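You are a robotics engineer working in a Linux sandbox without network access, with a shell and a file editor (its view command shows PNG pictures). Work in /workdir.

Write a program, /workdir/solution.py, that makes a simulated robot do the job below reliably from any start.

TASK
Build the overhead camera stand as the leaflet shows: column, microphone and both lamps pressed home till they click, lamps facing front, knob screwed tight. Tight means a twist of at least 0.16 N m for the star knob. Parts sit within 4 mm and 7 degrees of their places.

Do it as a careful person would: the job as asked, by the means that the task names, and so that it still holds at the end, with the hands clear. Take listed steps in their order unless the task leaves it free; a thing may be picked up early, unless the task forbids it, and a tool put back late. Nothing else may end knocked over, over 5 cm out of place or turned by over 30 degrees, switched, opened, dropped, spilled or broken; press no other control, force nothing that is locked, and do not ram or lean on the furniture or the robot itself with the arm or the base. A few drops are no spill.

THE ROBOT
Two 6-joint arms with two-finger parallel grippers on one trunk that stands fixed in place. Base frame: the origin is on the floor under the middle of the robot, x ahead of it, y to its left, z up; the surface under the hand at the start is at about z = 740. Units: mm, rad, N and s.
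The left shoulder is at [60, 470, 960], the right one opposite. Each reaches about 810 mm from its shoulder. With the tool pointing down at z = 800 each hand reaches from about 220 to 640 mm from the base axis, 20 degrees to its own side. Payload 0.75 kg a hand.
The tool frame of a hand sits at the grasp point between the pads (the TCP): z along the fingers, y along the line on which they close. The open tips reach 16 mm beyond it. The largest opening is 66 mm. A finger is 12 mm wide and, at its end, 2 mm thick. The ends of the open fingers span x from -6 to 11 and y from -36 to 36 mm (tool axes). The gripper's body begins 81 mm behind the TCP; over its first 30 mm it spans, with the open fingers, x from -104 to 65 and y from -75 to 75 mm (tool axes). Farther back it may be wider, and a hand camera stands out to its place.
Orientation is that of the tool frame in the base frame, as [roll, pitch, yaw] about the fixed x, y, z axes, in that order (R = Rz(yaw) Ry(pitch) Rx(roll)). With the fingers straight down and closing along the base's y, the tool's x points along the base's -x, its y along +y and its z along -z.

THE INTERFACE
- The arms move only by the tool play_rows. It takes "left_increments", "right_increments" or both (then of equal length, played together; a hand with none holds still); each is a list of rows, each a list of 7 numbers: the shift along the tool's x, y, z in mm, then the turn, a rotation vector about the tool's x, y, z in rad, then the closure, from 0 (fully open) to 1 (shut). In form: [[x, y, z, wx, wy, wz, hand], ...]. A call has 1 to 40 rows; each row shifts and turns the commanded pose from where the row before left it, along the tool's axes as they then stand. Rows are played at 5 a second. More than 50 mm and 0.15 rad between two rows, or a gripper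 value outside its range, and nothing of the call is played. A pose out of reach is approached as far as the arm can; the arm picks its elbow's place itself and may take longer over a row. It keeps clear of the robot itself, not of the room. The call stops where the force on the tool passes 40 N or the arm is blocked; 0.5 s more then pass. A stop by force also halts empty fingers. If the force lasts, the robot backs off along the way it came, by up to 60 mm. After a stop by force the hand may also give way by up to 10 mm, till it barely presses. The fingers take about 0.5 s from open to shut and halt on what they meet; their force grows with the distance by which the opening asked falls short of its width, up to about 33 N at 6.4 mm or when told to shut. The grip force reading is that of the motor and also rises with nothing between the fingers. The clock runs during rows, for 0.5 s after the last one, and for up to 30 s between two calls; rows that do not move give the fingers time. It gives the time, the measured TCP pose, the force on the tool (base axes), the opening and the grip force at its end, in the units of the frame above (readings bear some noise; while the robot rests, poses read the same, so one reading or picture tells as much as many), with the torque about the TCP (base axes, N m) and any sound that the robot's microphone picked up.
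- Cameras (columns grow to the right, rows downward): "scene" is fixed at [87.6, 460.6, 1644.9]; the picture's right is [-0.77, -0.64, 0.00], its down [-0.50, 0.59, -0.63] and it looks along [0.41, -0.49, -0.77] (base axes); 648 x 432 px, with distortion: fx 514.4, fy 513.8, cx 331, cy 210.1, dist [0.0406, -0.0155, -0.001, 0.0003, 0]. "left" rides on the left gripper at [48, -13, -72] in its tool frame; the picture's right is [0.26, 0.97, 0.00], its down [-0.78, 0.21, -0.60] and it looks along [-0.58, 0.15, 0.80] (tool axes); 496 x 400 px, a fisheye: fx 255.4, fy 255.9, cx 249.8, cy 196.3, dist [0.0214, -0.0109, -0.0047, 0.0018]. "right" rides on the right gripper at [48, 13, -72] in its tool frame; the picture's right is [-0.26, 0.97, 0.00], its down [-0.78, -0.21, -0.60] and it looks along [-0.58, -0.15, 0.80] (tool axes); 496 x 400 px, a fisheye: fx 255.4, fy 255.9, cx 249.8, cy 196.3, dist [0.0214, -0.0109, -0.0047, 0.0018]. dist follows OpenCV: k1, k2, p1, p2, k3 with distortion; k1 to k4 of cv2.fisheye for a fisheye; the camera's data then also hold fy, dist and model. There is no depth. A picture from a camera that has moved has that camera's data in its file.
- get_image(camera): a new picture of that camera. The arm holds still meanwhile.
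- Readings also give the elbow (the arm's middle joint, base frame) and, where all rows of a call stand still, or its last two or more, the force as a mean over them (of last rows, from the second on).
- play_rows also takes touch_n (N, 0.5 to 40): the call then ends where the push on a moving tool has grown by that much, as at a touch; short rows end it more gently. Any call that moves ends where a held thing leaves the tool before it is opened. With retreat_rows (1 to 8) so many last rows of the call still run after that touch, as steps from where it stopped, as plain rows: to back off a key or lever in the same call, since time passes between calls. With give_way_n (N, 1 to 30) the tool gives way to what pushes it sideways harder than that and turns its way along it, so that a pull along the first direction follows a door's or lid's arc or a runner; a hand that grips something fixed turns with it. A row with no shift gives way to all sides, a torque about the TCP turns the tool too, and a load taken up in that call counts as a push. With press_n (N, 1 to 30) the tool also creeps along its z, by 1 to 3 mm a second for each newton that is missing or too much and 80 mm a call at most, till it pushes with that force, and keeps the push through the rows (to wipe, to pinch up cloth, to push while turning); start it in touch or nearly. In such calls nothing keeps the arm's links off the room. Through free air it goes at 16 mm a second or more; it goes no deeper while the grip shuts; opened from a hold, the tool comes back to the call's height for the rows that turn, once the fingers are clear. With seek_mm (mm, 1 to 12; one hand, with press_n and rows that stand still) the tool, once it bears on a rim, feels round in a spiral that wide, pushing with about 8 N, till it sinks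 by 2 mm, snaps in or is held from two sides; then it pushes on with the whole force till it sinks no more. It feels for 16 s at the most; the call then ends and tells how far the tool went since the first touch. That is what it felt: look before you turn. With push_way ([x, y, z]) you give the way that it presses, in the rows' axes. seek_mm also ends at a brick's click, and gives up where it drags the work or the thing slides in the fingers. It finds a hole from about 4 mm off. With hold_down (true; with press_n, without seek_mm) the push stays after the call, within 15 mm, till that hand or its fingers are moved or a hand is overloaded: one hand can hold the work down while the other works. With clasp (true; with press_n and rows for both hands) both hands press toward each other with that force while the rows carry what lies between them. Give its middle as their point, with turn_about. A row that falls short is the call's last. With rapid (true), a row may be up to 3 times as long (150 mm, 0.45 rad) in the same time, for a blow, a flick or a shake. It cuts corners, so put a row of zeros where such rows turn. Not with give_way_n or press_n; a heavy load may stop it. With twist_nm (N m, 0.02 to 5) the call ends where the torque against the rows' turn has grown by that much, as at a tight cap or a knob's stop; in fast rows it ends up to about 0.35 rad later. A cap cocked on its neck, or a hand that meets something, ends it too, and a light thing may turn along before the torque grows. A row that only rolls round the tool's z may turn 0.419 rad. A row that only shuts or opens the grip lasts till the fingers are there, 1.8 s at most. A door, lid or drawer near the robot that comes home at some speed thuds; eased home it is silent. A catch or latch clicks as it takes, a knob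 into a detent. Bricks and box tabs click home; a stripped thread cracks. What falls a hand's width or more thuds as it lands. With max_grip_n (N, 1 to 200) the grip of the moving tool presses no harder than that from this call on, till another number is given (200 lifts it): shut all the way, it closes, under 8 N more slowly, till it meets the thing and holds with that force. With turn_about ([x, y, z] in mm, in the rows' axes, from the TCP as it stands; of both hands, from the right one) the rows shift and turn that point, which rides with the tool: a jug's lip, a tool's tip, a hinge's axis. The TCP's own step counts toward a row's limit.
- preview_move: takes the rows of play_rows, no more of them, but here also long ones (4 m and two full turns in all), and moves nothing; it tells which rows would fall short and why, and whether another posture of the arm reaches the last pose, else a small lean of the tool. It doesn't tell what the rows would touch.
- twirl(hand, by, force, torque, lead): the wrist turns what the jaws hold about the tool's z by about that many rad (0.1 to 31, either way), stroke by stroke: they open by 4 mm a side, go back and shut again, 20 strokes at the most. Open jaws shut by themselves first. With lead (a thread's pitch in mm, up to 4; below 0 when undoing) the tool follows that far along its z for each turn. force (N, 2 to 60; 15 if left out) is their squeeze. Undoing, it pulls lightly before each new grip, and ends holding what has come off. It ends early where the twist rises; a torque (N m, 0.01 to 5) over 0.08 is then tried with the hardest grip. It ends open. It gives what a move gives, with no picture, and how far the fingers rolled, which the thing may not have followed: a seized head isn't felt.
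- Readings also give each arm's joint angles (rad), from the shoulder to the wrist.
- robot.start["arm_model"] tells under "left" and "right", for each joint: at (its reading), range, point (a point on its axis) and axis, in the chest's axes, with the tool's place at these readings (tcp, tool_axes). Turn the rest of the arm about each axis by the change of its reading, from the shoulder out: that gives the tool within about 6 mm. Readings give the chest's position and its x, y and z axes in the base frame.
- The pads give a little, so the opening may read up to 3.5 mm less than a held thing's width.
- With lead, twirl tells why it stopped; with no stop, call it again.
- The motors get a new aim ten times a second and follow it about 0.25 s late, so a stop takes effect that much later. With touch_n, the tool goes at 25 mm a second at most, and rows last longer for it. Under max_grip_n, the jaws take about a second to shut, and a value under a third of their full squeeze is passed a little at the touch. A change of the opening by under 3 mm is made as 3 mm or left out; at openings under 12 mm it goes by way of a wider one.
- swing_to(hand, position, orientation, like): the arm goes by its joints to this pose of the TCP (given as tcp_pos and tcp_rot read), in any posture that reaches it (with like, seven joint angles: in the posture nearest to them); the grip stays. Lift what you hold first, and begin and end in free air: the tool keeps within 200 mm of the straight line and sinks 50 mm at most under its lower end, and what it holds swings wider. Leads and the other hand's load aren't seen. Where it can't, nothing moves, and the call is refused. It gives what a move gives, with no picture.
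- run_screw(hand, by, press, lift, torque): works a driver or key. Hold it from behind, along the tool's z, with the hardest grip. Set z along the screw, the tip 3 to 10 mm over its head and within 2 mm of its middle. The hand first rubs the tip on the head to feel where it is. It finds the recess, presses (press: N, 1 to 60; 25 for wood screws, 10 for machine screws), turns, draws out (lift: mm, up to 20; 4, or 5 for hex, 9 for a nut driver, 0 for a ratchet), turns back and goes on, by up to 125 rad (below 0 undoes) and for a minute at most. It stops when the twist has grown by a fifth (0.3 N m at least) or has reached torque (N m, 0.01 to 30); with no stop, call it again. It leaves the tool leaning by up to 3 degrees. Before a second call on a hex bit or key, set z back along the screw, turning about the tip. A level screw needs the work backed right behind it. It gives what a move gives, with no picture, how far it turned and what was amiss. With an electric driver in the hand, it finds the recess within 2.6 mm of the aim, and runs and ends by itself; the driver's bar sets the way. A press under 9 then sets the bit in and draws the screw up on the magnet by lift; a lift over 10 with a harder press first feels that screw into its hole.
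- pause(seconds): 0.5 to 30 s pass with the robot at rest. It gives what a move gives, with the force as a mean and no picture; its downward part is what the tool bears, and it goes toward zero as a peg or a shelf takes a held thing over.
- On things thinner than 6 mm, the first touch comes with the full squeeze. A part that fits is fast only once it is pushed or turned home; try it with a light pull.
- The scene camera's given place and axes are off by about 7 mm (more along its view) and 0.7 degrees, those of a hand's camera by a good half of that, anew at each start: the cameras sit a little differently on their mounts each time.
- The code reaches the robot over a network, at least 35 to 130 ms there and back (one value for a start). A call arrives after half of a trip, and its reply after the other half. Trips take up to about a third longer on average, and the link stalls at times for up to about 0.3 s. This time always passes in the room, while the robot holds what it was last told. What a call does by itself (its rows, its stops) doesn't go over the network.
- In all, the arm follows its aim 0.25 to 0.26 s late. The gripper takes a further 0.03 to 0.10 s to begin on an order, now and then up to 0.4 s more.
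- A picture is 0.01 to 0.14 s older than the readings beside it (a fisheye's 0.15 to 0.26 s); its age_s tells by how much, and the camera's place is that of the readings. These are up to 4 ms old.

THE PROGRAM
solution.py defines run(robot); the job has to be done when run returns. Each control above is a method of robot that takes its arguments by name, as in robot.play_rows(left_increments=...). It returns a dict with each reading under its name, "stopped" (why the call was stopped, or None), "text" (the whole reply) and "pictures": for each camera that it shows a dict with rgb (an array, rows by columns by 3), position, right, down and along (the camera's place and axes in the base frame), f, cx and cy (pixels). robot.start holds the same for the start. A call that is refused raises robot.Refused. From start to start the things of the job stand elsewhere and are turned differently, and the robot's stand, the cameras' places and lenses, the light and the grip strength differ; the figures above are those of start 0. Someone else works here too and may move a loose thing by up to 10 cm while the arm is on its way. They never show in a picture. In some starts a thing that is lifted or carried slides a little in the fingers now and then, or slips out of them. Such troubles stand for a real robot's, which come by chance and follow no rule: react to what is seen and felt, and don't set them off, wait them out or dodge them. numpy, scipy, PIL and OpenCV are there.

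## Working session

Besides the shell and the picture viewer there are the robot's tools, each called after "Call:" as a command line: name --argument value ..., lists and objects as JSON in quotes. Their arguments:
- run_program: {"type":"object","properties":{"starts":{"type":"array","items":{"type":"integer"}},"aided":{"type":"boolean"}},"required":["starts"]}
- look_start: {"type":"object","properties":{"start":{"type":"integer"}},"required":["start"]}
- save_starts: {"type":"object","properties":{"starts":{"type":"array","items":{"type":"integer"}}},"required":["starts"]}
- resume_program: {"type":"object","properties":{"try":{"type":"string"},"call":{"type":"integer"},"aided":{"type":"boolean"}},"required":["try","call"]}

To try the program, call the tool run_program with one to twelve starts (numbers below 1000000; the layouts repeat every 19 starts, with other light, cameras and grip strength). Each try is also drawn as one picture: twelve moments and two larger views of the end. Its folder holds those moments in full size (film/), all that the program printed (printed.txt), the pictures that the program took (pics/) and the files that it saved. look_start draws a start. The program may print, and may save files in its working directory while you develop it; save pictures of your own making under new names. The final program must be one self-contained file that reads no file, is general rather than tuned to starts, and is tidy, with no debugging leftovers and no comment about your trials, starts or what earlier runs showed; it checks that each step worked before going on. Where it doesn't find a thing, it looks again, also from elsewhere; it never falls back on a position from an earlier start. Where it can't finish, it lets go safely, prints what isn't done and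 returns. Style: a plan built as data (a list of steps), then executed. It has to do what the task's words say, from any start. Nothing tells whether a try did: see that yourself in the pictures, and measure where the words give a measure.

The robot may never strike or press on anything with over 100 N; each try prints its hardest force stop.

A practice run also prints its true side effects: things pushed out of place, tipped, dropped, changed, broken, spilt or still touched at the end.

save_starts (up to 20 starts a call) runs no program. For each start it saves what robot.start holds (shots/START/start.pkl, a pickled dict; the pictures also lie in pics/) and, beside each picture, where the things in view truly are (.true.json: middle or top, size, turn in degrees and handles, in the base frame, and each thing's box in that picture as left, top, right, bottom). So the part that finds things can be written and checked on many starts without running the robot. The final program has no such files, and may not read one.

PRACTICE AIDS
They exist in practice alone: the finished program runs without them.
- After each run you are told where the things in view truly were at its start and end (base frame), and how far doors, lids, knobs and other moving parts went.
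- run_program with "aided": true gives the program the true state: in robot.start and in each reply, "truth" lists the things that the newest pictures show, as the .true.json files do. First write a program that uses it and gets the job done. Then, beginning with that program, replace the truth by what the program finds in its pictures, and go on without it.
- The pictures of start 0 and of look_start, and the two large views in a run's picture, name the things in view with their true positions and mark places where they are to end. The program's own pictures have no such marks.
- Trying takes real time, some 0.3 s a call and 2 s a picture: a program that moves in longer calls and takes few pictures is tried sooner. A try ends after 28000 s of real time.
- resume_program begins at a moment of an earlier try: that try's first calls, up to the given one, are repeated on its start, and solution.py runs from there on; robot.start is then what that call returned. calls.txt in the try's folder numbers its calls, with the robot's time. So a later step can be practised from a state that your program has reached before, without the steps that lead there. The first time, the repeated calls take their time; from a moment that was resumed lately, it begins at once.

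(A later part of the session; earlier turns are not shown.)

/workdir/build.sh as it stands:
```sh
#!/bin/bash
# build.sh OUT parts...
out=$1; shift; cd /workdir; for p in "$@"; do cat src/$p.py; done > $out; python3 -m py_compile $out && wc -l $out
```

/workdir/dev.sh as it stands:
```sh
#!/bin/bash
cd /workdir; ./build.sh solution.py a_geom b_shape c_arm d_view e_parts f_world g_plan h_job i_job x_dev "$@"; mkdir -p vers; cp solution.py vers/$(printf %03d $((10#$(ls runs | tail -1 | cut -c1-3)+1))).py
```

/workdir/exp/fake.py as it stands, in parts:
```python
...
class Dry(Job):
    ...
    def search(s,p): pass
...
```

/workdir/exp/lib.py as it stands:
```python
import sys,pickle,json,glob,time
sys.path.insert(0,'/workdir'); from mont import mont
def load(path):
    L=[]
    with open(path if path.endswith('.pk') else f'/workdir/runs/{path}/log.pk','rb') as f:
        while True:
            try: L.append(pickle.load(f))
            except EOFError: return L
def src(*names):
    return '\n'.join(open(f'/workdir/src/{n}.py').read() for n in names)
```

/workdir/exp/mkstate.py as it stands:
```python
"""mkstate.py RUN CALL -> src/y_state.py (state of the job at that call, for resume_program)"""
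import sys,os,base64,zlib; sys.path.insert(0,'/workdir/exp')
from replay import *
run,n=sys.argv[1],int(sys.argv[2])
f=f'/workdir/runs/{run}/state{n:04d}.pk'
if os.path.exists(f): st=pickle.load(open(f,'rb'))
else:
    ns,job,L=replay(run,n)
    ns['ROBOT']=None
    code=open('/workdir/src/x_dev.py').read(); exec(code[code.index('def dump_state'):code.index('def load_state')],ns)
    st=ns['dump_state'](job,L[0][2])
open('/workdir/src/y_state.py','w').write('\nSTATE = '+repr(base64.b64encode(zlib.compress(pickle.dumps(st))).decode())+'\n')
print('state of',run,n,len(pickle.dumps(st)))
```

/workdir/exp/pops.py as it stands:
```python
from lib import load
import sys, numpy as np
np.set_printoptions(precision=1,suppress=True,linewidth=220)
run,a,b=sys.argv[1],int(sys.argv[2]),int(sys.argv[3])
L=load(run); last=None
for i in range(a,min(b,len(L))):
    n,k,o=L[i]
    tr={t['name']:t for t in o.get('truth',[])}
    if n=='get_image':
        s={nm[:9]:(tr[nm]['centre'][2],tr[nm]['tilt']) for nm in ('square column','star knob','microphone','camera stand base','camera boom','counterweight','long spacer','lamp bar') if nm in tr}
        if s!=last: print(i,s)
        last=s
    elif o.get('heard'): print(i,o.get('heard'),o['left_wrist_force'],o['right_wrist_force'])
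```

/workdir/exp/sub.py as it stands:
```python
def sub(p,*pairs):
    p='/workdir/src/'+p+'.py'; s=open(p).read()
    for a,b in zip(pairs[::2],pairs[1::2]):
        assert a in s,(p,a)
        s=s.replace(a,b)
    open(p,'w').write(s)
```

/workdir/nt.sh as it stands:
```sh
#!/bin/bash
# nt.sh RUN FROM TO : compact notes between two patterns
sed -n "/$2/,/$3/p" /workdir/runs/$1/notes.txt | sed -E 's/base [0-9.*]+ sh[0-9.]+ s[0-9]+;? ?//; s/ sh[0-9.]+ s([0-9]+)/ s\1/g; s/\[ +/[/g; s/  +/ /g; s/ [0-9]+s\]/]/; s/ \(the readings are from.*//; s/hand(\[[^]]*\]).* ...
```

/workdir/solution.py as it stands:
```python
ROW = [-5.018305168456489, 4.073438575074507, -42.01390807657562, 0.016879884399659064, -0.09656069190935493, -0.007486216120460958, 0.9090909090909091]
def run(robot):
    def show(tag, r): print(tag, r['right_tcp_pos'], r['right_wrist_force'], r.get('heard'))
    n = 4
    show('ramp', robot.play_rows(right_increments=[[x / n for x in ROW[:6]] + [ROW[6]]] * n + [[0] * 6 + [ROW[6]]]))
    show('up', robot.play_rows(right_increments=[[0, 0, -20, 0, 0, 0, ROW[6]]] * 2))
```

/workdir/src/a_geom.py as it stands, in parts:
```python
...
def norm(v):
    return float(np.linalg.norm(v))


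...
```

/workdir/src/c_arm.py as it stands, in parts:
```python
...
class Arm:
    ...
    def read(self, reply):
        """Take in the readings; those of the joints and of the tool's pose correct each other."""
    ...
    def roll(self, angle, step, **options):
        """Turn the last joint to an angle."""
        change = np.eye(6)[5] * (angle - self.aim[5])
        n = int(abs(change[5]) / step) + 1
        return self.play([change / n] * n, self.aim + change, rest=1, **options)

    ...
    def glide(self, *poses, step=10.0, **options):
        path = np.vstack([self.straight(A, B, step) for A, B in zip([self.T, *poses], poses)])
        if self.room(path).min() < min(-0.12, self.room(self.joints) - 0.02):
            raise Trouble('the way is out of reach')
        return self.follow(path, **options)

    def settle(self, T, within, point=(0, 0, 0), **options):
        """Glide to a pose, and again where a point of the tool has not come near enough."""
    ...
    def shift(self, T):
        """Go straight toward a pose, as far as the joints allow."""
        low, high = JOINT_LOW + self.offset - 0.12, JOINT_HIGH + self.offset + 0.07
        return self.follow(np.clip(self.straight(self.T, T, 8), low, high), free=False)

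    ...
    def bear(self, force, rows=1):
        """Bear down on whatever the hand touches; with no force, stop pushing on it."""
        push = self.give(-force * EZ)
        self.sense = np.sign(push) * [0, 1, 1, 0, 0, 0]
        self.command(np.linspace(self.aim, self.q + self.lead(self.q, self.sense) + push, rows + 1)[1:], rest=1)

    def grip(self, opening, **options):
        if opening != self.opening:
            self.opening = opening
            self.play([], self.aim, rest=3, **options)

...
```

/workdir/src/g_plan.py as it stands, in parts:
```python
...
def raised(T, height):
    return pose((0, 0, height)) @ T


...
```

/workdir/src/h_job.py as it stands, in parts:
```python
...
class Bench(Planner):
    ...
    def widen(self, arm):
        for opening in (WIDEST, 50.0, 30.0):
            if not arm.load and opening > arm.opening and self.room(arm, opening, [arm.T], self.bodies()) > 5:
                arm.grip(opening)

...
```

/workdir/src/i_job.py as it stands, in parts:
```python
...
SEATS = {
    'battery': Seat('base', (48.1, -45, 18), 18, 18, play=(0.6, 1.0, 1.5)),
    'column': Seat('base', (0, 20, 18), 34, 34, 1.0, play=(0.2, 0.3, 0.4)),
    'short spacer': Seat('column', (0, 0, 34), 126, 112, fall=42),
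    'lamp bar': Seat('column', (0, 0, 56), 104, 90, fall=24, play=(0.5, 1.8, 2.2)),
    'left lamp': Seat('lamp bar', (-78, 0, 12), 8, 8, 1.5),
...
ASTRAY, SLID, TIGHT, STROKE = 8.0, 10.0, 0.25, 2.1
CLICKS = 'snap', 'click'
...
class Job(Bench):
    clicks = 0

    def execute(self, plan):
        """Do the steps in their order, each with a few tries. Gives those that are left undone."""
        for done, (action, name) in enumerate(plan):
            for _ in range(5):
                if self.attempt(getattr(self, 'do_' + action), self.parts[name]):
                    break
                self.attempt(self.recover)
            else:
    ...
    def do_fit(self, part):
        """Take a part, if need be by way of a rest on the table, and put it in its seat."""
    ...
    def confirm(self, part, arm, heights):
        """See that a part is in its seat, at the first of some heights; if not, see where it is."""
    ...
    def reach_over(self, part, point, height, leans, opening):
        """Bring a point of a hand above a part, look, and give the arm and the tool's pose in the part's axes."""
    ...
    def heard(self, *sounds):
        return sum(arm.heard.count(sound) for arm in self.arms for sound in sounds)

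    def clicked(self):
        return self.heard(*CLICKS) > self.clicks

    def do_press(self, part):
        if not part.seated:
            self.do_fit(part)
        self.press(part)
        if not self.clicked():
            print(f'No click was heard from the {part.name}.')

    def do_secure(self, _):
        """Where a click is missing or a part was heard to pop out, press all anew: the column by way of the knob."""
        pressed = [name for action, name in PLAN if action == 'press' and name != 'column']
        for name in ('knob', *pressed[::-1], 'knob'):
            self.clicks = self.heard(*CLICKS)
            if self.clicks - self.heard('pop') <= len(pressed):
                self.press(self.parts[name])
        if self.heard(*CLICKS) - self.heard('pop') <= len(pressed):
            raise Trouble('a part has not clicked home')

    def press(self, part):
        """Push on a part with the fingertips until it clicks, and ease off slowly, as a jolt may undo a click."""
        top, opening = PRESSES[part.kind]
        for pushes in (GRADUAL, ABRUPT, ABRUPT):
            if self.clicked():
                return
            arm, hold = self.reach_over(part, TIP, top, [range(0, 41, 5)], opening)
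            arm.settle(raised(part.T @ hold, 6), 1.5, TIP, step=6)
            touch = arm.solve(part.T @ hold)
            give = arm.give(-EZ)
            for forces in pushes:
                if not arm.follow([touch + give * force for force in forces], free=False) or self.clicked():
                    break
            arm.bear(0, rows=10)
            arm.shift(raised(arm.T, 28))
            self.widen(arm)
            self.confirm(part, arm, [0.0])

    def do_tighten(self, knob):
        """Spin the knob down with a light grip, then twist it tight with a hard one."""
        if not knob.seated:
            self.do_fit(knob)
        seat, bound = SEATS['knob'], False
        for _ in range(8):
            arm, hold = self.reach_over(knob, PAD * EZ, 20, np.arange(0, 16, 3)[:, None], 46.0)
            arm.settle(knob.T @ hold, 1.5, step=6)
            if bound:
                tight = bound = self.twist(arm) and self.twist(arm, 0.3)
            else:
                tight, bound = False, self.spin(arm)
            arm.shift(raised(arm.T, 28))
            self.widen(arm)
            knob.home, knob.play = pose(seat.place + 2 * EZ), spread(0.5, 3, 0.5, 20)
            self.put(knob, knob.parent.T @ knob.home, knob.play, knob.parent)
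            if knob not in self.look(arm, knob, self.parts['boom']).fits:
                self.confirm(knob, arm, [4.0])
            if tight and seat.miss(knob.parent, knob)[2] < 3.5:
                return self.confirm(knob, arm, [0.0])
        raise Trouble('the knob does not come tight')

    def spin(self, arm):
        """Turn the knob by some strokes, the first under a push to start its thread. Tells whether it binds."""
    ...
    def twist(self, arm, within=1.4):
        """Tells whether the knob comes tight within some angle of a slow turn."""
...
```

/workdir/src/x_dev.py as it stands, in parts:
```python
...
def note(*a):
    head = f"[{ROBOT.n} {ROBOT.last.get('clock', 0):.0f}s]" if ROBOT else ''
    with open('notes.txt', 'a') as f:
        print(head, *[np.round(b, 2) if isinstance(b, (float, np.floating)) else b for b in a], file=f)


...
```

```bash
cd /workdir && sed -n '/def align/,/def contrast/p' src/d_view.py | head -120; cat exp/st.py; cat exp/replay.py
```

```text
    def align(self, shape, start, cover, others=(), guess=None, seed=0):
        """Fit a shape to the picture's edges, from a pose known to within a covariance."""
        rng, stiff = np.random.default_rng(seed), np.linalg.inv(cover)
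        T, search = start, cover
        if guess is not None:
            near = spread(3 + shape.size / 60, 50, 30, min(12, 900 / shape.size))
            T, search = guess, np.linalg.inv(stiff + np.diag(near ** -2.0))
        others = self.in_line(shape, T, others)
        for width in (0, 0, 1.8, 1.2, 1.0):
            marks = self.marks(shape, T, others)
            if len(marks.uv) < 8:
                return None
            if not width:
                if np.sqrt(((marks.pull @ search) * marks.pull).sum(1)).mean() > 1.2:
                    T, search = nudged(T, self.scan(marks, search, rng)), search / 9
                continue
            grain = 0.55 + 0.16 * marks.scale
            offset, clear = self.match(marks, width * np.median(grain) / 0.8)
            trust = marks.weight * clear / grain ** 2 / (1 + 0.25 * np.bincount(marks.line)[marks.line])
            step, drift = np.zeros(6), gap(T, start)
            for _ in range(4):
                miss = (offset - marks.pull @ step) / grain
                weighted = marks.pull.T * trust / (1 + (miss / width) ** 2) ** 2
                knowledge = 2 * weighted @ marks.pull
                step = np.linalg.solve(knowledge + stiff, 2 * weighted @ offset - stiff @ drift)
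            T = nudged(T, step)
        hit = clear * np.exp(-0.5 * ((offset - marks.pull @ step) / grain) ** 2)
        drift = gap(T, start)
        edges = float(hit @ marks.weight / marks.weight.sum())
        agree, spill = self.colours(shape, T, others) if shape.solids else (1.0, 0.0)
        return SimpleNamespace(T=T, knowledge=knowledge, edges=edges, agree=agree, spill=spill,
                               score=edges * agree, share=marks.share, count=float(marks.weight.sum()),
                               surprise=float(np.sqrt(drift @ stiff @ drift)))


def ramp(x, zero, one):
    return np.clip((np.float32(x) - zero) / (one - zero), 0, 1)


def unlike_table(tones, pale, wood):
    """How much each pixel stands out from the table's top round it, by more than a shadow; on a board, all do."""
    pale = cv2.erode(np.float32(pale), disc(3))[..., None] + np.float32(1e-4)
    table = cv2.blur(tones * pale, (31, 31)) / cv2.blur(pale, (31, 31))[..., None]
    table = cv2.medianBlur(np.uint8(np.where(pale > 0.5, tones, table)), 31)
    boards = cv2.erode(cv2.morphologyEx(cv2.medianBlur(wood, 3), cv2.MORPH_CLOSE, disc(21), borderValue=0), disc(3))
    change = tones - table
    return np.max([ramp(np.abs(change[..., :2]).max(2), 10, 24), ramp(change[..., 2], 8, 24),
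                   ramp(-change[..., 2], 30, 70), boards], axis=0)


def disc(size):
    return cv2.getStructuringElement(cv2.MORPH_ELLIPSE, (size, size))


def rim(points, camera):
    """The pairs of points between which the outline of their hull runs, seen from a camera."""
    x = carry(inv(camera), points)
    flat_view = (x[:, :2] / np.maximum(x[:, 2:], 2)).astype(np.float32)
    hull = points[cv2.convexHull(flat_view, returnPoints=False)[:, 0]]
    return list(zip(hull, np.roll(hull, -1, axis=0)))


def clearness(strength, faint=0.2):
    return strength ** 2 / (strength ** 2 + faint ** 2)


"""current sources + a run's saved state: job,L=state(run,call); v=view(job,L,call)"""
import sys; sys.path.insert(0,'/workdir/exp')
from lib import *
exec(src('a_geom','b_shape','c_arm','d_view','e_parts','f_world','g_plan','h_job','i_job'))
np.set_printoptions(precision=1,suppress=True,linewidth=200)
_c=open('/workdir/src/x_dev.py').read(); exec(_c[_c.index('def six'):_c.index('def hook')]); exec(_c[_c.index('def load_state'):_c.index('TRUE =')])
import base64,zlib
_L={}
def state(run,call):
    global STATE
    f=max(f for f in glob.glob(f'/workdir/runs/{run}/state*.pk') if int(f[-7:-3])<=call)
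    STATE=base64.b64encode(zlib.compress(open(f,'rb').read()))
    if run not in _L:
        _L.clear(); _L[run]=load(run)
    return load_state(SimpleNamespace(Refused=Exception)),_L[run]
def view(job,L,call):
    side=L[call][1]['camera']; arm=next(a for a in job.arms if a.side==side)
    arm.read(next(o for n,k,o in L[call::-1] if n!='get_image'))
    arm.robot=SimpleNamespace(get_image=lambda **k:L[call][2],Refused=Exception)
    return job.snap(arm)
"""replay(run, n): run the program version of that run against its log up to call n; gives (module namespace, job)."""
import sys, os, gc; sys.path.insert(0,'/workdir/exp')
from lib import *
class Stop(BaseException): pass
class Fake:
    class Refused(Exception): pass
    def __init__(s,L,n): s.L,s.n,s.i,s.start=L,n,0,L[0][2]
    def __getattr__(s,name):
        if name.startswith('__'): raise AttributeError(name)
        def call(**k):
            if s.i>=s.n: raise Stop()
            s.i+=1
            assert s.L[s.i][0]==name,(s.i,name,s.L[s.i][0])
            return s.L[s.i][2]
        return call
def replay(run,n,L=None,ver=None,setup=None):
    L=L or load(run)
    code=open(f'/workdir/vers/{ver or run[:3]}.py').read().split('# ---------------------------------------------------------------- development only')[0]
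    ns={'__name__':'sol'}; exec(compile(code,'sol','exec'),ns)
    jobs=[]; old=ns['Job'].__init__
    def init(self,*a): old(self,*a); jobs.append(self)
    ns['Job'].__init__=init
    r=Fake(L,n)
    if setup: setup(ns,r)
    try: ns['run'](r)
    except Stop: pass
    return ns,jobs[0],L
```

```bash
cd /workdir/exp; cat > errs.py <<'E'
import sys,re,glob,collections,numpy as np
np.set_printoptions(precision=1,suppress=True,linewidth=200)
by=collections.defaultdict(list); big=[]
for run in sys.argv[1:]:
  for d in sorted(glob.glob(f'../runs/{run}_start*')):
    prev=None
    for l in open(d+'/notes.txt'):
        m=re.search(r'^\[(\d+) .*?(?:; |look \w )([a-z ]+) ([\d.]+)\*[\d.]+ s\d+ miss\[(.*?)\] t([\d.]+) y(\S+) ERR\[(.*?)\] tt(\d+)/(\d+) h\[(.*?)\]',l)
        if m:
            f=lambda s:np.array(s.split(),float)
            e,h=f(m.group(7)),f(m.group(10))
            by[m.group(2).replace('left ','').replace('right ','')].append(np.r_[e,h[1],float(m.group(3))])
            if np.linalg.norm(e[:2])>3 or abs(e[2])>3.8 or abs(h[1])>1.2: big.append((d[8:],m.group(1),m.group(2),m.group(3),e,h))
for k,v in by.items():
    v=np.array(v); print(f'{k:14}',len(v),'mean',v.mean(0),'sd',v.std(0),'max',np.abs(v).max(0)[:4],'edges p10/50',np.percentile(v[:,4],[10,50])*100)
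last=None
for b in big:
    if (b[0],b[2])!=last: print(*b, sum(1 for c in big if (c[0],c[2])==(b[0],b[2])))
    last=b[0],b[2]
E
python3 errs.py 016 017 019
```

```text
battery        128 mean [ 0.8 -0.6  0.5  0.4  0.8] sd [1.8 1.7 2.1 1.1 0.1] max [8.8 9.  7.  4.7] edges p10/50 [70.7 76. ]
column         111 mean [-0.3 -0.   0.9 -0.1  0.8] sd [0.9 0.6 1.  0.3 0. ] max [3.2 2.2 5.7 1.7] edges p10/50 [74. 80.]
short spacer   109 mean [ 0.3 -0.2  0.   0.   0.8] sd [0.6 2.  0.5 0.1 0.1] max [ 1.7 20.6  1.4  0.3] edges p10/50 [74.8 85. ]
lamp bar       108 mean [-0.  -0.1  0.3  0.   0.8] sd [0.6 0.5 0.5 0.1 0.1] max [1.5 1.3 2.1 0.2] edges p10/50 [75. 82.]
lamp           269 mean [ 0.2 -0.1 -0.1 -0.1  0.9] sd [0.6 0.6 1.7 0.4 0.1] max [ 2.1  2.  19.3  1.2] edges p10/50 [68. 90.]
long spacer    106 mean [ 0.4 -0.1 -0.1  0.1  0.8] sd [1.2 1.9 0.7 0.1 0. ] max [10.4 19.5  4.8  0.6] edges p10/50 [75. 81.]
boom           107 mean [ 0.  -0.1 -0.5  0.1  0.8] sd [0.7 0.6 0.5 0.1 0. ] max [2.7 1.3 1.7 0.4] edges p10/50 [74. 81.]
knob           109 mean [-0.2  0.4 -0.1  0.   0.8] sd [0.6 0.5 0.5 0.1 0. ] max [1.6 1.5 1.5 0.2] edges p10/50 [77.8 86. ]
counterweight  106 mean [-0.2  0.2  0.9  0.   0.9] sd [0.8 0.8 0.5 0.1 0. ] max [2.4 6.4 2.4 0.3] edges p10/50 [88. 93.]
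microphone     111 mean [ 0.3 -0.1  1.1  0.1  0.9] sd [0.6 0.6 0.6 0.1 0.1] max [2.  1.8 3.2 0.3] edges p10/50 [80. 90.]
camera         105 mean [ 0.1 -0.3  1.1  0.1  0.8] sd [0.7 0.5 0.6 0.1 0. ] max [1.5 1.7 3.2 0.3] edges p10/50 [77. 81.]
016_start12 88 column 0.80 [-1.   0.4  5.7] [ 4.3 -0.5  6.4] 2
016_start14 158 short spacer 0.88 [  0.2 -20.6  -0.2] [ 1.6 -0.   7.8] 1
016_start14 304 long spacer 0.79 [-10.4 -19.5   1.5] [2.9 0.1 9.4] 1
016_start39 90 battery 0.79 [-0.1 -0.7  6.3] [ 3.8 -0.1  9.6] 2
016_start39 115 column 0.75 [-2.  -0.5  4.3] [ 4.3 -0.3  8.2] 1
016_start42 88 column 0.63 [-2.8 -2.2  4. ] [15.5 -1.5 26.9] 2
017_start43 69 battery 0.72 [ 4.1 -1.3  1.4] [4.9 1.  7.7] 2
017_start45 66 battery 0.80 [ 0.4 -0.9  4.4] [3.1 1.3 4.6] 1
017_start51 242 long spacer 0.73 [-0.6 -0.4  4.8] [ 3.4 -0.6  7.3] 1
017_start52 112 battery 0.76 [3.  0.4 0.6] [ 6.4  0.  17.1] 2
019_start57 243 right lamp 0.52 [-0.3 -0.  19.3] [3.7 0.1 8. ] 2
019_start58 430 counterweight 0.94 [1.3 6.4 1. ] [2.4 0.1 7.9] 1
019_start59 48 battery 0.78 [ 2.3 -2.   4.6] [ 4.3  1.7 10.4] 15
```

```bash
cd /workdir/exp; python3 mkstate.py 019_start58 467; python3 - <<'E'
from lib import load
L=load('019_start58')
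pre=[(n,k) for n,k,o in L[464:468]]
open('../src/y_state.py','a').write(f'''STEPS = 2
PRE = {pre!r}
_load = load_state
def load_state(robot):
    for n, k in PRE:
        getattr(robot, n)(**k)
    job = _load(robot)
    job.arms[0].heard += ' snap snap snap'
    note([a.heard.split() for a in job.arms])
    return job
''')
E
cd ..; ./dev.sh y_state; cat exp/smoke.py | head -30
```

```text
state of 019_start58 467 121295
2524 solution.py
"""smoke.py RUN CALL: run solution.py against a robot that always repeats logged replies (catches crashes early)."""
import sys,os,runpy; sys.path.insert(0,'/workdir/exp')
from lib import *
L=load(sys.argv[1]); n=int(sys.argv[2]); os.makedirs('/workdir/tmp/smoke',exist_ok=True); os.chdir('/workdir/tmp/smoke'); os.system('rm -f *')
class Stop(BaseException): pass
class R:
    class Refused(Exception): pass
    start=L[n][2]; k=0
    def __getattr__(s,name):
        def call(**k):
            R.k+=1
            if R.k>int(sys.argv[3]): raise Stop()
            import json; json.dumps(k)
            return next(o for m,kk,o in L[n::-1] if (m=='get_image')==(name=='get_image') and (name!='get_image' or kk==k))
        return call
try: runpy.run_path('/workdir/solution.py')['run'](R())
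except Stop: pass
os.system('tail -n 4 notes.txt | cut -c1-200')
```

Call:
resume_program --try "019_start58" --call 463 --aided true

```text
start 58: the program ran to its end; ended at 2725 s after 1085 calls; force stops 75, the hardest at 60 N; side effects: none; picture: runs/023_start58/film.png
truly, at the start (base frame, mm): camera stand base middle [544.0, -27.0, 766.0], turned -80.0 degrees; battery pack middle [610.0, -341.0, 781.0], turned -91.0 degrees; short spacer middle [639.0, 212.0, 769.0], turned -84.0 degrees; lamp bar middle [552.0, 274.0, 779.0], turned -84.0 degrees; long spacer middle [632.0, 282.0, 778.0], turned -84.0 degrees; camera boom middle [533.0, -190.0, 781.0], turned -91.0 degrees; counterweight middle [359.0, -348.0, 752.0], turned -3.0 degrees; small camera middle [450.0, -328.0, 766.0], turned -91.0 degrees; square column middle [625.0, 351.0, 824.0], turned -84.0 degrees; little lamp middle [468.0, 310.0, 776.0], turned -84.0 degrees; little lamp middle [477.0, 221.0, 776.0], turned -84.0 degrees; star knob middle [521.0, -270.0, 771.0], turned -91.0 degrees; microphone middle [530.0, -345.0, 781.0], turned -91.0 degrees; boom parts board middle [526.0, -270.0, 753.0], turned -91.0 degrees; leaflet middle [800.0, -300.0, 873.0], turned -96.0 degrees
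truly, at the end (base frame, mm): camera stand base middle [395.0, -47.0, 766.0], turned -90.0 degrees; battery pack middle [350.0, -94.0, 795.0], turned -89.0 degrees; short spacer middle [414.0, -47.0, 803.0], turned -179.0 degrees; lamp bar middle [414.0, -47.0, 827.0], turned -90.0 degrees; long spacer middle [413.0, -48.0, 860.0], turned -180.0 degrees; camera boom middle [384.0, -48.0, 895.0], turned -90.0 degrees; counterweight middle [473.0, -48.0, 904.0], turned 66.0 degrees; small camera middle [301.0, -49.0, 893.0], turned -90.0 degrees; little lamp middle [413.0, 31.0, 844.0], turned -91.0 degrees; little lamp middle [414.0, -125.0, 844.0], turned -90.0 degrees; star knob middle [413.0, -49.0, 920.0], turned -69.0 degrees; microphone middle [357.0, -48.0, 914.0], turned -53.0 degrees; boom parts board middle [526.0, -270.0, 753.0], turned -91.0 degrees; column parts board middle [547.0, 273.0, 753.0], turned -84.0 degrees
Trouble: column a part has not clicked home
Trouble: column a part has not clicked home
Trouble: column a part has not clicked home
Trouble: column a part has not clicked home
Trouble: column a part has not clicked home
undone [('secure', 'column')]
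```

```bash
cd /workdir; grep -c . runs/023_start58/notes.txt; grep heard runs/023_start58/notes.txt | cut -c1-100; ./nt.sh 023_start58 '== do_secure' 'zzz' 170 | head -48; cd exp; python3 pops.py 023_start58 1 130 | cut -c1-210
```

```text
687
[1 953s]    < play_rows heard: pop
[25] == do_secure column cpu 5
[27] look r stand 0.74; knob 0.86*0.98 s4
[30] press short [-1.8 -2.2 -15.6] F [0.1 -0.8 15.7]
[31] press short [-3. -3.5 -23. ] F [1. 0.8 20.1]
[32] press short [-4.3 -4.5 -27.5] F [3.5 3.1 25.2]
[33] press short [-5.1 -5.2 -33. ] F [2.2 1.3 27.3]
[34] press short [-6.1 -6.4 -38.4] F [5. 5.1 33.5]
[35] press short [-6.9 -7.3 -44.1] F [2.2 0.9 34.5]
[36] < play_rows stopped in row 3 (right hand): the force on the tool passed its limit at 40 N
[36] press short [-8. -8.6 -49.8] F [5.8 4.8 40.5]
[40] look r stand 0.84; column NONE miss[-0. 0. 0.6] t0.1 y0.0
[40] choose knob 0.85 at[0.1 -0.3 0.1] t0.3 y19.8
[43] look r stand 0.77; knob 0.90*0.99 s1
[46] press short [-3.9 -3.3 -22.9] F [3.5 2.3 21.9]
[47] press short [-6.4 -6.4 -37.6] F [4.1 2.9 32.5]
[48] < play_rows stopped in row 2 (right hand): the force on the tool passed its limit at 52 N
[48] press short [-17. -19.1 -87.8] F [4.1 2.9 32.5]
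[52] look r stand 0.82; column NONE miss[-0. 0. 0.6] t0.1 y0.0
[52] choose knob 0.89 at[0.3 -0.1 0.3] t0.4 y20.1
[55] look r stand 0.81; knob 0.91*0.99 s1
[58] press short [-3.4 -4.3 -23.3] F [4.7 4. 21.8]
[59] press short [-6.1 -7.1 -38. ] F [5.1 4.8 33.3]
[60] < play_rows stopped in row 3 (right hand): the force on the tool passed its limit at 56 N
[60] press short [-16.7 -20.2 -88.4] F [5.1 4.8 33.3]
[64] look r stand 0.83; column NONE miss[-0. 0. 0.5] t0.1 y0.1
[64] choose knob 0.9 at[0.3 0.2 0.3] t0.4 y19.8
[67] look r stand 0.80; microphone 0.71*0.87 s1
[70] press short [1.5 -3.4 -10.3] F [-1.2 0.6 10.8]
[71] press short [1.8 -4.4 -15.8] F [-2.5 1. 17.7]
[72] press short [1.9 -4.6 -20.4] F [-3.5 0.3 17.3]
[73] press short [1.9 -6.4 -24.7] F [-2.5 3.4 26.9]
[74] press short [1.9 -6.8 -29. ] F [-0.7 4.6 30.5]
[75] press short [1.3 -7.6 -33.7] F [-2.6 1.5 29.7]
[76] press short [0.7 -8.3 -38.4] F [-2.7 1.2 30.2]
[77] press short [0.2 -8.8 -41.4] F [-1.9 3.8 35.3]
[78] < play_rows stopped in row 3 (right hand): the force on the tool passed its limit at 43 N
[78] press short [-3.4 -13.6 -61.6] F [-1.9 3.8 35.3]
[82] look r stand 0.81; boom 0.73*0.99 s2
[82] choose microphone 0.64 at[-0.2 -0. -0.9] t0.6 y-0.0
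[85] look r stand 0.80; microphone 0.72*0.85 s1
[88] press short [2.5 -4.4 -16.4] F [-0.9 1.9 19.6]
[89] press short [1.8 -5.4 -28.6] F [-3.1 1.1 23.1]
[90] < play_rows stopped in row 2 (right hand): the force on the tool passed its limit at 58 N
[90] press short [-6.1 -16.8 -73.4] F [-3.1 1.1 23.1]
[94] look r stand 0.80; boom 0.72*0.98 s1
[94] choose microphone 0.63 at[-0.1 0.2 -0.8] t0.5 y0.0
[97] look r stand 0.81; microphone 0.72*0.86 s1
[101] press short [1.3 -4.7 -16.9] F [-3.6 -1.2 15.7]
1 pop [0.3, 1.1, -0.1] [-2.2, -2.7, 3.5]
4 {'star knob': (921.0, 1), 'microphon': (918.0, 3), 'camera st': (766.0, 0), 'camera bo': (897.0, 3), 'counterwe': (902.0, 3), 'long spac': (860.0, 0), 'lamp bar': (827.0, 0)}
25 {'star knob': (921.0, 0), 'microphon': (915.0, 0), 'camera st': (766.0, 0), 'camera bo': (895.0, 0), 'counterwe': (904.0, 0), 'long spac': (860.0, 0), 'lamp bar': (827.0, 0)}
40 {'star knob': (920.0, 0), 'microphon': (914.0, 0), 'camera st': (766.0, 0), 'camera bo': (895.0, 0), 'counterwe': (904.0, 0), 'long spac': (860.0, 0), 'lamp bar': (827.0, 0)}
82 {'star knob': (921.0, 0), 'microphon': (914.0, 1), 'camera st': (766.0, 0), 'camera bo': (895.0, 1), 'counterwe': (904.0, 1), 'long spac': (860.0, 1), 'lamp bar': (827.0, 0)}
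94 {'star knob': (921.0, 0), 'microphon': (914.0, 0), 'camera st': (766.0, 0), 'camera bo': (895.0, 0), 'counterwe': (904.0, 0), 'long spac': (860.0, 0), 'lamp bar': (827.0, 0)}
125 {'star knob': (921.0, 1), 'microphon': (914.0, 0), 'camera st': (766.0, 0), 'camera bo': (895.0, 0), 'counterwe': (904.0, 0), 'long spac': (860.0, 0), 'lamp bar': (827.0, 0)}
```

```bash
cd /workdir/exp && cat > /tmp/e.py <<'E'
from sub import sub
s=open('/workdir/src/i_job.py').read()
a=s.index('    def do_secure(self, _):'); b=s.index('    def press(self, part):')
sub('i_job', s[a:b], '',
'''    clicks = 0
''','''    clicks = pops = 0
''',
'''    def do_tighten(self, knob):
        """Spin the knob down with a light grip, then twist it tight with a hard one."""
        if not knob.seated:
            self.do_fit(knob)
        seat, bound = SEATS['knob'], False
        for _ in range(8):
            arm, hold = self.reach_over(knob, PAD * EZ, 20, np.arange(0, 16, 3)[:, None], 46.0)
            arm.settle(knob.T @ hold, 1.5, step=6)
            if bound:
                tight = bound = self.twist(arm) and self.twist(arm, 0.3)
            else:
                tight, bound = False, self.spin(arm)
            arm.shift(raised(arm.T, 28))
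            self.widen(arm)
            knob.home''','''    def do_secure(self, _):
        """Where the column was heard to pop out, press it home anew by the knob, which has to be eased for that."""
        knob = self.parts['knob']
        if self.heard('pop') > self.pops:
            self.clicks = self.heard(*CLICKS)
            self.loosen(self.straddle(knob))
            self.do_press(knob)
            self.do_tighten(knob)
            self.pops = self.heard('pop')

    def straddle(self, knob):
        """Set open fingers round the knob, as upright as may be. Gives the arm."""
        arm, hold = self.reach_over(knob, PAD * EZ, 20, np.arange(0, 16, 3)[:, None], 46.0)
        arm.settle(knob.T @ hold, 1.5, step=6)
        return arm

    def withdraw(self, arm):
        arm.shift(raised(arm.T, 28))
        self.widen(arm)

    def loosen(self, arm):
        opening = arm.opening
        for _ in range(2):
            arm.bear(0)
            arm.roll(STROKE, 0.4)
            arm.grip(0.0)
            arm.roll(-STROKE, 0.2)
            arm.grip(opening)
        self.withdraw(arm)

    def do_tighten(self, knob):
        """Spin the knob down with a light grip, then twist it tight with a hard one."""
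        if not knob.seated:
            self.do_fit(knob)
        seat, bound = SEATS['knob'], False
        for _ in range(8):
            arm = self.straddle(knob)
            if bound:
                tight = bound = self.twist(arm) and self.twist(arm, 0.3)
            else:
                tight, bound = False, self.spin(arm)
            self.withdraw(arm)
            knob.home''',
'''            arm.bear(0, rows=10)
            arm.shift(raised(arm.T, 28))
            self.widen(arm)
''','''            arm.bear(0, rows=10)
            self.withdraw(arm)
''',
'''    def do_press(self, part):
        if not part.seated:
            self.do_fit(part)
        self.press(part)
        if not self.clicked():
            print(f'No click was heard from the {part.name}.')

    def press(self, part):
        """Push on a part with the fingertips until it clicks, and ease off slowly, as a jolt may undo a click."""
''','''    def do_press(self, part):
        """Push on a part with the fingertips until it clicks, and ease off slowly, as a jolt may undo a click."""
        if not part.seated:
            self.do_fit(part)
''',
'''            self.confirm(part, arm, [0.0])

    def do_secure''','''            self.confirm(part, arm, [0.0])
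        if not self.clicked():
            print(f'No click was heard from the {part.name}.')

    def do_secure''',
)
E
PYTHONPATH=$PYTHONPATH:. python3 /tmp/e.py; cd ..; sed -n '/def heard/,/def do_tighten/p' src/i_job.py; ./dev.sh y_state
```

```text
    def heard(self, *sounds):
        return sum(arm.heard.count(sound) for arm in self.arms for sound in sounds)

    def clicked(self):
        return self.heard(*CLICKS) > self.clicks

    def do_press(self, part):
        """Push on a part with the fingertips until it clicks, and ease off slowly, as a jolt may undo a click."""
        if not part.seated:
            self.do_fit(part)
        top, opening = PRESSES[part.kind]
        for pushes in (GRADUAL, ABRUPT, ABRUPT):
            if self.clicked():
                return
            arm, hold = self.reach_over(part, TIP, top, [range(0, 41, 5)], opening)
            arm.settle(raised(part.T @ hold, 6), 1.5, TIP, step=6)
            touch = arm.solve(part.T @ hold)
            give = arm.give(-EZ)
            for forces in pushes:
                if not arm.follow([touch + give * force for force in forces], free=False) or self.clicked():
                    break
            arm.bear(0, rows=10)
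            self.withdraw(arm)
            self.confirm(part, arm, [0.0])
        if not self.clicked():
            print(f'No click was heard from the {part.name}.')

    def do_secure(self, _):
        """Where the column was heard to pop out, press it home anew by the knob, which has to be eased for that."""
        knob = self.parts['knob']
        if self.heard('pop') > self.pops:
            self.clicks = self.heard(*CLICKS)
            self.loosen(self.straddle(knob))
            self.do_press(knob)
            self.do_tighten(knob)
            self.pops = self.heard('pop')

    def straddle(self, knob):
        """Set open fingers round the knob, as upright as may be. Gives the arm."""
        arm, hold = self.reach_over(knob, PAD * EZ, 20, np.arange(0, 16, 3)[:, None], 46.0)
        arm.settle(knob.T @ hold, 1.5, step=6)
        return arm

    def withdraw(self, arm):
        arm.shift(raised(arm.T, 28))
        self.widen(arm)

    def loosen(self, arm):
        opening = arm.opening
        for _ in range(2):
            arm.bear(0)
            arm.roll(STROKE, 0.4)
            arm.grip(0.0)
            arm.roll(-STROKE, 0.2)
            arm.grip(opening)
        self.withdraw(arm)

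    def do_tighten(self, knob):
2538 solution.py
```

Call:
resume_program --try "019_start58" --call 463 --aided true

```text
start 58: the program ran to its end; ended at 1177 s after 123 calls; force stops 3, the hardest at 57 N; side effects: none; picture: runs/024_start58/film.png
truly, at the start (base frame, mm): camera stand base middle [544.0, -27.0, 766.0], turned -80.0 degrees; battery pack middle [610.0, -341.0, 781.0], turned -91.0 degrees; short spacer middle [639.0, 212.0, 769.0], turned -84.0 degrees; lamp bar middle [552.0, 274.0, 779.0], turned -84.0 degrees; long spacer middle [632.0, 282.0, 778.0], turned -84.0 degrees; camera boom middle [533.0, -190.0, 781.0], turned -91.0 degrees; counterweight middle [359.0, -348.0, 752.0], turned -3.0 degrees; small camera middle [450.0, -328.0, 766.0], turned -91.0 degrees; square column middle [625.0, 351.0, 824.0], turned -84.0 degrees; little lamp middle [468.0, 310.0, 776.0], turned -84.0 degrees; little lamp middle [477.0, 221.0, 776.0], turned -84.0 degrees; star knob middle [521.0, -270.0, 771.0], turned -91.0 degrees; microphone middle [530.0, -345.0, 781.0], turned -91.0 degrees; boom parts board middle [526.0, -270.0, 753.0], turned -91.0 degrees; leaflet middle [800.0, -300.0, 873.0], turned -96.0 degrees
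truly, at the end (base frame, mm): camera stand base middle [395.0, -47.0, 766.0], turned -90.0 degrees; battery pack middle [350.0, -94.0, 795.0], turned -89.0 degrees; short spacer middle [415.0, -47.0, 803.0], turned -180.0 degrees; lamp bar middle [415.0, -47.0, 827.0], turned -91.0 degrees; long spacer middle [416.0, -47.0, 860.0], turned 179.0 degrees; camera boom middle [387.0, -46.0, 895.0], turned -91.0 degrees; counterweight middle [475.0, -48.0, 904.0], turned 65.0 degrees; small camera middle [304.0, -45.0, 893.0], turned -91.0 degrees; little lamp middle [416.0, 31.0, 844.0], turned -91.0 degrees; little lamp middle [414.0, -125.0, 844.0], turned -91.0 degrees; star knob middle [416.0, -47.0, 921.0], turned -71.0 degrees; microphone middle [361.0, -46.0, 915.0], turned -46.0 degrees; boom parts board middle [526.0, -270.0, 753.0], turned -91.0 degrees; column parts board middle [547.0, 273.0, 753.0], turned -84.0 degrees
No click was heard from the knob.
undone []
```

```bash
cd /workdir; ./nt.sh 024_start58 '== do_secure' 'zzz' 170 | head -70; cd exp; python3 - <<'E'
from lib import load
L=load('024_start58'); last=None
for i,(n,k,o) in enumerate(L):
    t={t['name']:t for t in o.get('truth',[])}
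    s=[(t[x]['centre'],t[x]['yaw'],t[x]['tilt'],t[x]['foot_top_z']) for x in ('star knob','square column') if x in t]
    if s!=last and i>24: print(i,n[:4],s,o.get('right_grip_width'),o.get('right_joint angles',[0])[-1],o.get('right_ft_torque'))
    last=s
E
```

```text
[25] == do_secure column cpu 5
[27] look r stand 0.79; knob 0.88*0.95 s4
[43] look r stand 0.86; knob 0.83*0.98 s3
[46] do_press short [-1.7 -2.2 -16.5] F [3. 3.7 18.2]
[47] do_press short [-2.7 -3. -23.9] F [1.4 1.9 20.3]
[48] do_press short [-3.5 -3.9 -28.3] F [3.5 4.3 26.3]
[49] do_press short [-4.5 -4.9 -33.9] F [0.9 1.2 27.9]
[50] do_press short [-5.4 -5.9 -39.4] F [3.3 4.2 34.2]
[51] do_press short [-6.3 -7. -44.9] F [1.9 1.9 36.2]
[52] do_press short [-7.3 -8.3 -50.2] F [1.5 1.9 38.4]
[53] < play_rows stopped in row 2 (right hand): the force on the tool passed its limit at 42 N
[53] do_press short [-8.2 -8.8 -54.2] F [1.5 1.9 38.4]
[57] look r stand 0.81; column NONE miss[-0. -0. 0.6] t0.1 y-0.0
[57] choose knob 0.89 at[0.4 -0.1 1. ] t0.3 y-15.7
[60] look r stand 0.77; knob 0.92*0.97 s1
[63] do_press short [-3.7 -3.2 -23.7] F [3.4 2.6 21.4]
[64] do_press short [-6. -5.7 -38.2] F [1.3 1.5 29.9]
[65] < play_rows stopped in row 3 (right hand): the force on the tool passed its limit at 57 N
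[65] do_press short [-17.3 -18.4 -88.9] F [1.3 1.5 29.9]
[69] look r stand 0.85; column NONE miss[-0. -0. 0.7] t0.1 y-0.1
[69] choose knob 0.88 at[0.1 0. 1. ] t0.3 y-16.1
[72] look r stand 0.80; knob 0.92*0.97 s1
[75] do_press short [-3. -3.3 -23.4] F [3.3 3.1 21.8]
[76] do_press short [-5.8 -5.7 -38.1] F [0.5 0.7 29.4]
[77] < play_rows stopped in row 3 (right hand): the force on the tool passed its limit at 47 N
[77] do_press short [-17.2 -18.9 -88.5] F [0.5 0.7 29.4]
[81] look r stand 0.83; column NONE miss[-0. -0. 0.9] t0.1 y-0.1
[81] choose knob 0.87 at[0.1 0.2 0.8] t0.1 y-16.0
[84] look r stand 0.83; knob 0.89*0.97 s1
[92] roll True 0.1 q6 2.09 w34.7 [417.6 -48.4 934.3] Tz 0.04 (921.0, 168.0)
[97] < play_rows stopped in row 16 (right hand): the torque grew by the amount asked; the commanded pose is now the measured one
[97] roll False 0.1 q6 1.98 w34.7 [417.8 -48.9 934.7] Tz -0.18 (922.0, -60.0)
[101] look r stand 0.84; knob 0.90*0.97 s1; boom 0.80*0.99 s3
[104] look r stand 0.83; knob 0.89*0.96 s0
[110] < play_rows stopped in row 5 (right hand): the torque grew by the amount asked; the commanded pose is now the measured one
[110] roll False 0.25 q6 -0.56 w34.5 [418. -49.1 937.5] Tz -0.02 (921.0, -69.0)
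[115] < play_rows stopped in row 4 (right hand): the torque grew by the amount asked; the commanded pose is now the measured one
[115] roll False 0.25 q6 -0.66 w33.8 [419.1 -48. 941.7] Tz -0.05 (922.0, -70.0)
[119] look r stand 0.85; knob 0.90*0.97 s1; boom 0.87*0.97 s0
[120] look r stand 0.86; column NONE miss[0. 0.1 0. ] t0.2 y-0.0
[120] choose knob 0.86 at[0.2 0.1 1.5] t0.7 y18.4
[120] == park cpu 12
[121] == park cpu 12
[123] END
32 play [([416.0, -46.0, 921.0], -70.0, 1, [908.0, 935.0])] 34.3 2.1 [0.02, -0.01, -0.02]
33 play [([413.0, -46.0, 922.0], 171.0, 1, [908.0, 936.0])] 34.3 -2.093 [-0.11, 0.25, -0.04]
34 play [([415.0, -46.0, 922.0], 170.0, 0, [908.0, 936.0])] 46.2 -2.1 [0.03, 0.0, 0.01]
37 play [([416.0, -46.0, 922.0], 169.0, 1, [908.0, 936.0])] 34.0 2.094 [0.02, -0.14, 0.05]
38 play [([413.0, -45.0, 923.0], 49.0, 1, [909.0, 937.0])] 33.8 -2.096 [-0.23, 0.19, 0.0]
39 play [([415.0, -45.0, 923.0], 49.0, 0, [909.0, 937.0])] 46.0 -2.098 [0.04, -0.02, 0.01]
46 play [([414.0, -45.0, 923.0], 49.0, 1, [909.0, 936.0])] 12.0 0.405 [-0.13, 0.08, 0.04]
47 play [([413.0, -46.0, 922.0], 48.0, 1, [909.0, 936.0])] 12.0 0.408 [-0.04, 0.14, 0.06]
48 play [([413.0, -46.0, 922.0], 49.0, 1, [908.0, 935.0])] 12.0 0.408 [-0.16, 0.18, -0.02]
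54 play [([414.0, -46.0, 922.0], 49.0, 0, [908.0, 935.0])] 12.0 0.408 [0.07, -0.03, 0.0]
64 play [([414.0, -47.0, 922.0], 48.0, 1, [908.0, 935.0])] 12.0 0.405 [-0.08, -0.06, 0.0]
66 play [([414.0, -46.0, 922.0], 48.0, 0, [908.0, 935.0])] 12.0 0.405 [-0.12, 0.06, 0.01]
75 play [([414.0, -47.0, 922.0], 48.0, 0, [908.0, 935.0])] 12.2 0.414 [-0.26, 0.05, 0.0]
76 play [([414.0, -47.0, 922.0], 48.0, 1, [908.0, 935.0])] 12.2 0.412 [-0.15, -0.06, 0.0]
77 play [([414.0, -47.0, 922.0], 48.0, 0, [908.0, 935.0])] 12.2 0.417 [-0.02, 0.03, -0.04]
78 play [([415.0, -46.0, 922.0], 48.0, 0, [908.0, 935.0])] 12.2 0.417 [0.04, -0.03, -0.01]
92 play [([414.0, -47.0, 921.0], 168.0, 0, [907.0, 934.0])] 34.7 2.094 [0.02, 0.01, 0.04]
93 play [([415.0, -46.0, 921.0], 168.0, 0, [907.0, 934.0])] 34.7 2.096 [-0.1, 0.12, 0.0]
96 play [([415.0, -47.0, 921.0], 169.0, 0, [907.0, 935.0])] 34.7 -2.098 [-0.06, 0.03, -0.02]
97 play [([415.0, -47.0, 922.0], -60.0, 0, [908.0, 936.0])] 34.7 1.977 [0.16, -0.12, -0.18]
98 play [([415.0, -47.0, 921.0], -60.0, 0, [908.0, 935.0])] 45.8 1.965 [0.09, -0.05, -0.01]
109 play [([415.0, -46.0, 921.0], -61.0, 0, [908.0, 935.0])] 34.5 -0.698 [0.07, -0.04, -0.02]
110 play [([415.0, -46.0, 921.0], -69.0, 0, [908.0, 935.0])] 34.5 -0.56 [0.1, -0.02, -0.02]
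111 play [([415.0, -47.0, 921.0], -68.0, 0, [908.0, 935.0])] 46.5 -0.56 [0.03, -0.02, 0.01]
114 play [([416.0, -46.0, 922.0], -67.0, 1, [908.0, 935.0])] 33.8 -0.705 [-0.01, -0.11, -0.02]
115 play [([416.0, -47.0, 922.0], -70.0, 1, [908.0, 935.0])] 33.8 -0.656 [0.1, -0.02, -0.05]
116 play [([416.0, -47.0, 921.0], -71.0, 0, [908.0, 935.0])] 45.8 -0.661 [0.13, -0.05, 0.01]
```

```bash
cd /workdir/exp; cat > /tmp/e.py <<'E'
from sub import sub
sub('i_job','''        opening = arm.opening
        for _ in range(2):
            arm.bear(0)
            arm.roll(STROKE, 0.4)
            arm.grip(0.0)
            arm.roll(-STROKE, 0.2)
            arm.grip(opening)
        self.withdraw(arm)
''','''        opening = arm.opening
        for _ in range(2):
            arm.bear(0)
            arm.roll(STROKE, 0.4)
            arm.grip(0.0)
            arm.roll(-STROKE, 0.2)
            arm.grip(opening)
        arm.grip(0.0)
        low = arm.T
        arm.glide(raised(low, 12), step=4, free=False)
        arm.glide(raised(low, 2), step=4, free=False)
        arm.grip(opening)
        self.withdraw(arm)
''')
E
PYTHONPATH=$PYTHONPATH:. python3 /tmp/e.py; cd ..; ./dev.sh y_state; cat > exp/knobs.py <<'E'
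from lib import load
import sys
L=load(sys.argv[1]); last=None
for i,(n,k,o) in enumerate(L):
    t={t['name']:t for t in o.get('truth',[])}
    s=[(t[x]['centre'],t[x]['yaw'],t[x]['tilt'],t[x]['foot_top_z']) for x in ('star knob','square column','long spacer') if x in t]
    if (s!=last or o.get('heard')) and int(sys.argv[2])<i<int(sys.argv[3]): print(i,n[:4],*s,o.get('right_grip_width'),o.get('right_wrist_force'),o.get('heard',''))
    last=s
E
```

```text
2543 solution.py
```

Call:
resume_program --try "019_start58" --call 463 --aided true

```text
start 58: the program ran to its end; ended at 1182 s after 126 calls; force stops 3, the hardest at 55 N; side effects: none; picture: runs/025_start58/film.png
truly, at the start (base frame, mm): camera stand base middle [544.0, -27.0, 766.0], turned -80.0 degrees; battery pack middle [610.0, -341.0, 781.0], turned -91.0 degrees; short spacer middle [639.0, 212.0, 769.0], turned -84.0 degrees; lamp bar middle [552.0, 274.0, 779.0], turned -84.0 degrees; long spacer middle [632.0, 282.0, 778.0], turned -84.0 degrees; camera boom middle [533.0, -190.0, 781.0], turned -91.0 degrees; counterweight middle [359.0, -348.0, 752.0], turned -3.0 degrees; small camera middle [450.0, -328.0, 766.0], turned -91.0 degrees; square column middle [625.0, 351.0, 824.0], turned -84.0 degrees; little lamp middle [468.0, 310.0, 776.0], turned -84.0 degrees; little lamp middle [477.0, 221.0, 776.0], turned -84.0 degrees; star knob middle [521.0, -270.0, 771.0], turned -91.0 degrees; microphone middle [530.0, -345.0, 781.0], turned -91.0 degrees; boom parts board middle [526.0, -270.0, 753.0], turned -91.0 degrees; leaflet middle [800.0, -300.0, 873.0], turned -96.0 degrees
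truly, at the end (base frame, mm): camera stand base middle [395.0, -47.0, 766.0], turned -90.0 degrees; battery pack middle [350.0, -94.0, 795.0], turned -89.0 degrees; short spacer middle [415.0, -47.0, 803.0], turned 180.0 degrees; lamp bar middle [415.0, -47.0, 827.0], turned -90.0 degrees; long spacer middle [415.0, -47.0, 860.0], turned -180.0 degrees; camera boom middle [386.0, -47.0, 895.0], turned -90.0 degrees; counterweight middle [474.0, -47.0, 904.0], turned 65.0 degrees; small camera middle [302.0, -47.0, 893.0], turned -90.0 degrees; little lamp middle [415.0, 31.0, 844.0], turned -91.0 degrees; little lamp middle [414.0, -125.0, 844.0], turned -90.0 degrees; star knob middle [415.0, -47.0, 921.0], turned -70.0 degrees; microphone middle [360.0, -47.0, 914.0], turned -46.0 degrees; boom parts board middle [525.0, -270.0, 753.0], turned -91.0 degrees; column parts board middle [547.0, 273.0, 753.0], turned -84.0 degrees
No click was heard from the knob.
undone []
```

```bash
cd /workdir/exp; python3 knobs.py 025_start58 36 75 | cut -c1-170
```

```text
37 play ([415.0, -46.0, 922.0], 171.0, 0, [909.0, 936.0]) ([415.0, -47.0, 860.0], -178.0, 0, [840.0, 880.0]) 34.3 [0.6, 0.6, 0.7] 
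38 play ([414.0, -47.0, 924.0], 51.0, 0, [910.0, 938.0]) ([414.0, -47.0, 860.0], -178.0, 1, [840.0, 880.0]) 34.3 [-0.3, -0.6, -0.2] 
39 play ([415.0, -46.0, 923.0], 50.0, 0, [909.0, 936.0]) ([415.0, -47.0, 860.0], -178.0, 0, [840.0, 880.0]) 46.2 [-2.3, -2.7, -1.1] 
40 play ([415.0, -47.0, 923.0], 50.0, 0, [909.0, 936.0]) ([415.0, -47.0, 860.0], -178.0, 0, [840.0, 880.0]) 34.0 [-1.7, 0.0, -0.1] 
41 play ([415.0, -47.0, 931.0], 50.0, 0, [918.0, 945.0]) ([415.0, -47.0, 860.0], -178.0, 0, [840.0, 880.0]) 34.0 [-5.3, -6.3, -3.2] 
42 play ([415.0, -46.0, 925.0], 50.0, 0, [911.0, 938.0]) ([415.0, -47.0, 860.0], -178.0, 0, [840.0, 880.0]) 34.0 [6.0, 7.0, 0.8] 
43 play ([415.0, -46.0, 923.0], 50.0, 0, [909.0, 936.0]) ([415.0, -47.0, 860.0], -178.0, 0, [840.0, 880.0]) 46.0 [5.4, 5.1, 0.6] 
50 play ([414.0, -47.0, 923.0], 50.0, 0, [909.0, 936.0]) ([415.0, -47.0, 860.0], -178.0, 1, [840.0, 880.0]) 12.2 [0.2, 1.1, 17.2] 
51 play ([414.0, -47.0, 922.0], 50.0, 0, [908.0, 935.0]) ([414.0, -47.0, 860.0], -178.0, 1, [840.0, 880.0]) 12.2 [0.2, 0.7, 21.1] 
52 play ([414.0, -47.0, 922.0], 50.0, 0, [908.0, 935.0]) ([415.0, -47.0, 860.0], -178.0, 1, [840.0, 880.0]) 12.2 [1.0, 2.2, 25.5] 
53 play ([413.0, -47.0, 922.0], 50.0, 1, [908.0, 935.0]) ([414.0, -47.0, 860.0], -178.0, 1, [840.0, 880.0]) 12.2 [-0.9, -0.3, 26.0] 
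55 play ([414.0, -47.0, 922.0], 50.0, 0, [908.0, 935.0]) ([414.0, -47.0, 860.0], -178.0, 1, [840.0, 880.0]) 12.2 [2.0, 4.3, 37.7] 
56 play ([413.0, -47.0, 922.0], 50.0, 1, [908.0, 935.0]) ([414.0, -47.0, 860.0], -178.0, 1, [840.0, 880.0]) 12.2 [-0.1, 0.9, 34.5] 
57 play ([414.0, -47.0, 922.0], 50.0, 0, [908.0, 935.0]) ([415.0, -47.0, 860.0], -178.0, 0, [840.0, 880.0]) 12.2 [0.6, 1.2, 3.0] 
58 play ([415.0, -47.0, 922.0], 50.0, 0, [908.0, 935.0]) ([415.0, -47.0, 860.0], -179.0, 0, [840.0, 880.0]) 12.2 [3.0, 4.0, -0.7] 
67 play ([414.0, -47.0, 922.0], 50.0, 1, [908.0, 935.0]) ([414.0, -47.0, 860.0], -179.0, 1, [840.0, 880.0]) 11.5 [5.4, 4.0, 22.5] 
68 play ([413.0, -47.0, 922.0], 50.0, 1, [908.0, 935.0]) ([414.0, -47.0, 860.0], -179.0, 1, [840.0, 880.0]) 11.5 [1.4, 1.0, 30.5] 
69 play ([414.0, -48.0, 922.0], 50.0, 1, [908.0, 935.0]) ([414.0, -47.0, 860.0], -179.0, 1, [840.0, 880.0]) 11.5 [0.7, 1.2, 3.6] 
70 play ([415.0, -47.0, 922.0], 50.0, 0, [908.0, 935.0]) ([415.0, -47.0, 860.0], -179.0, 0, [840.0, 880.0]) 11.5 [4.7, 6.7, 0.9] 
```

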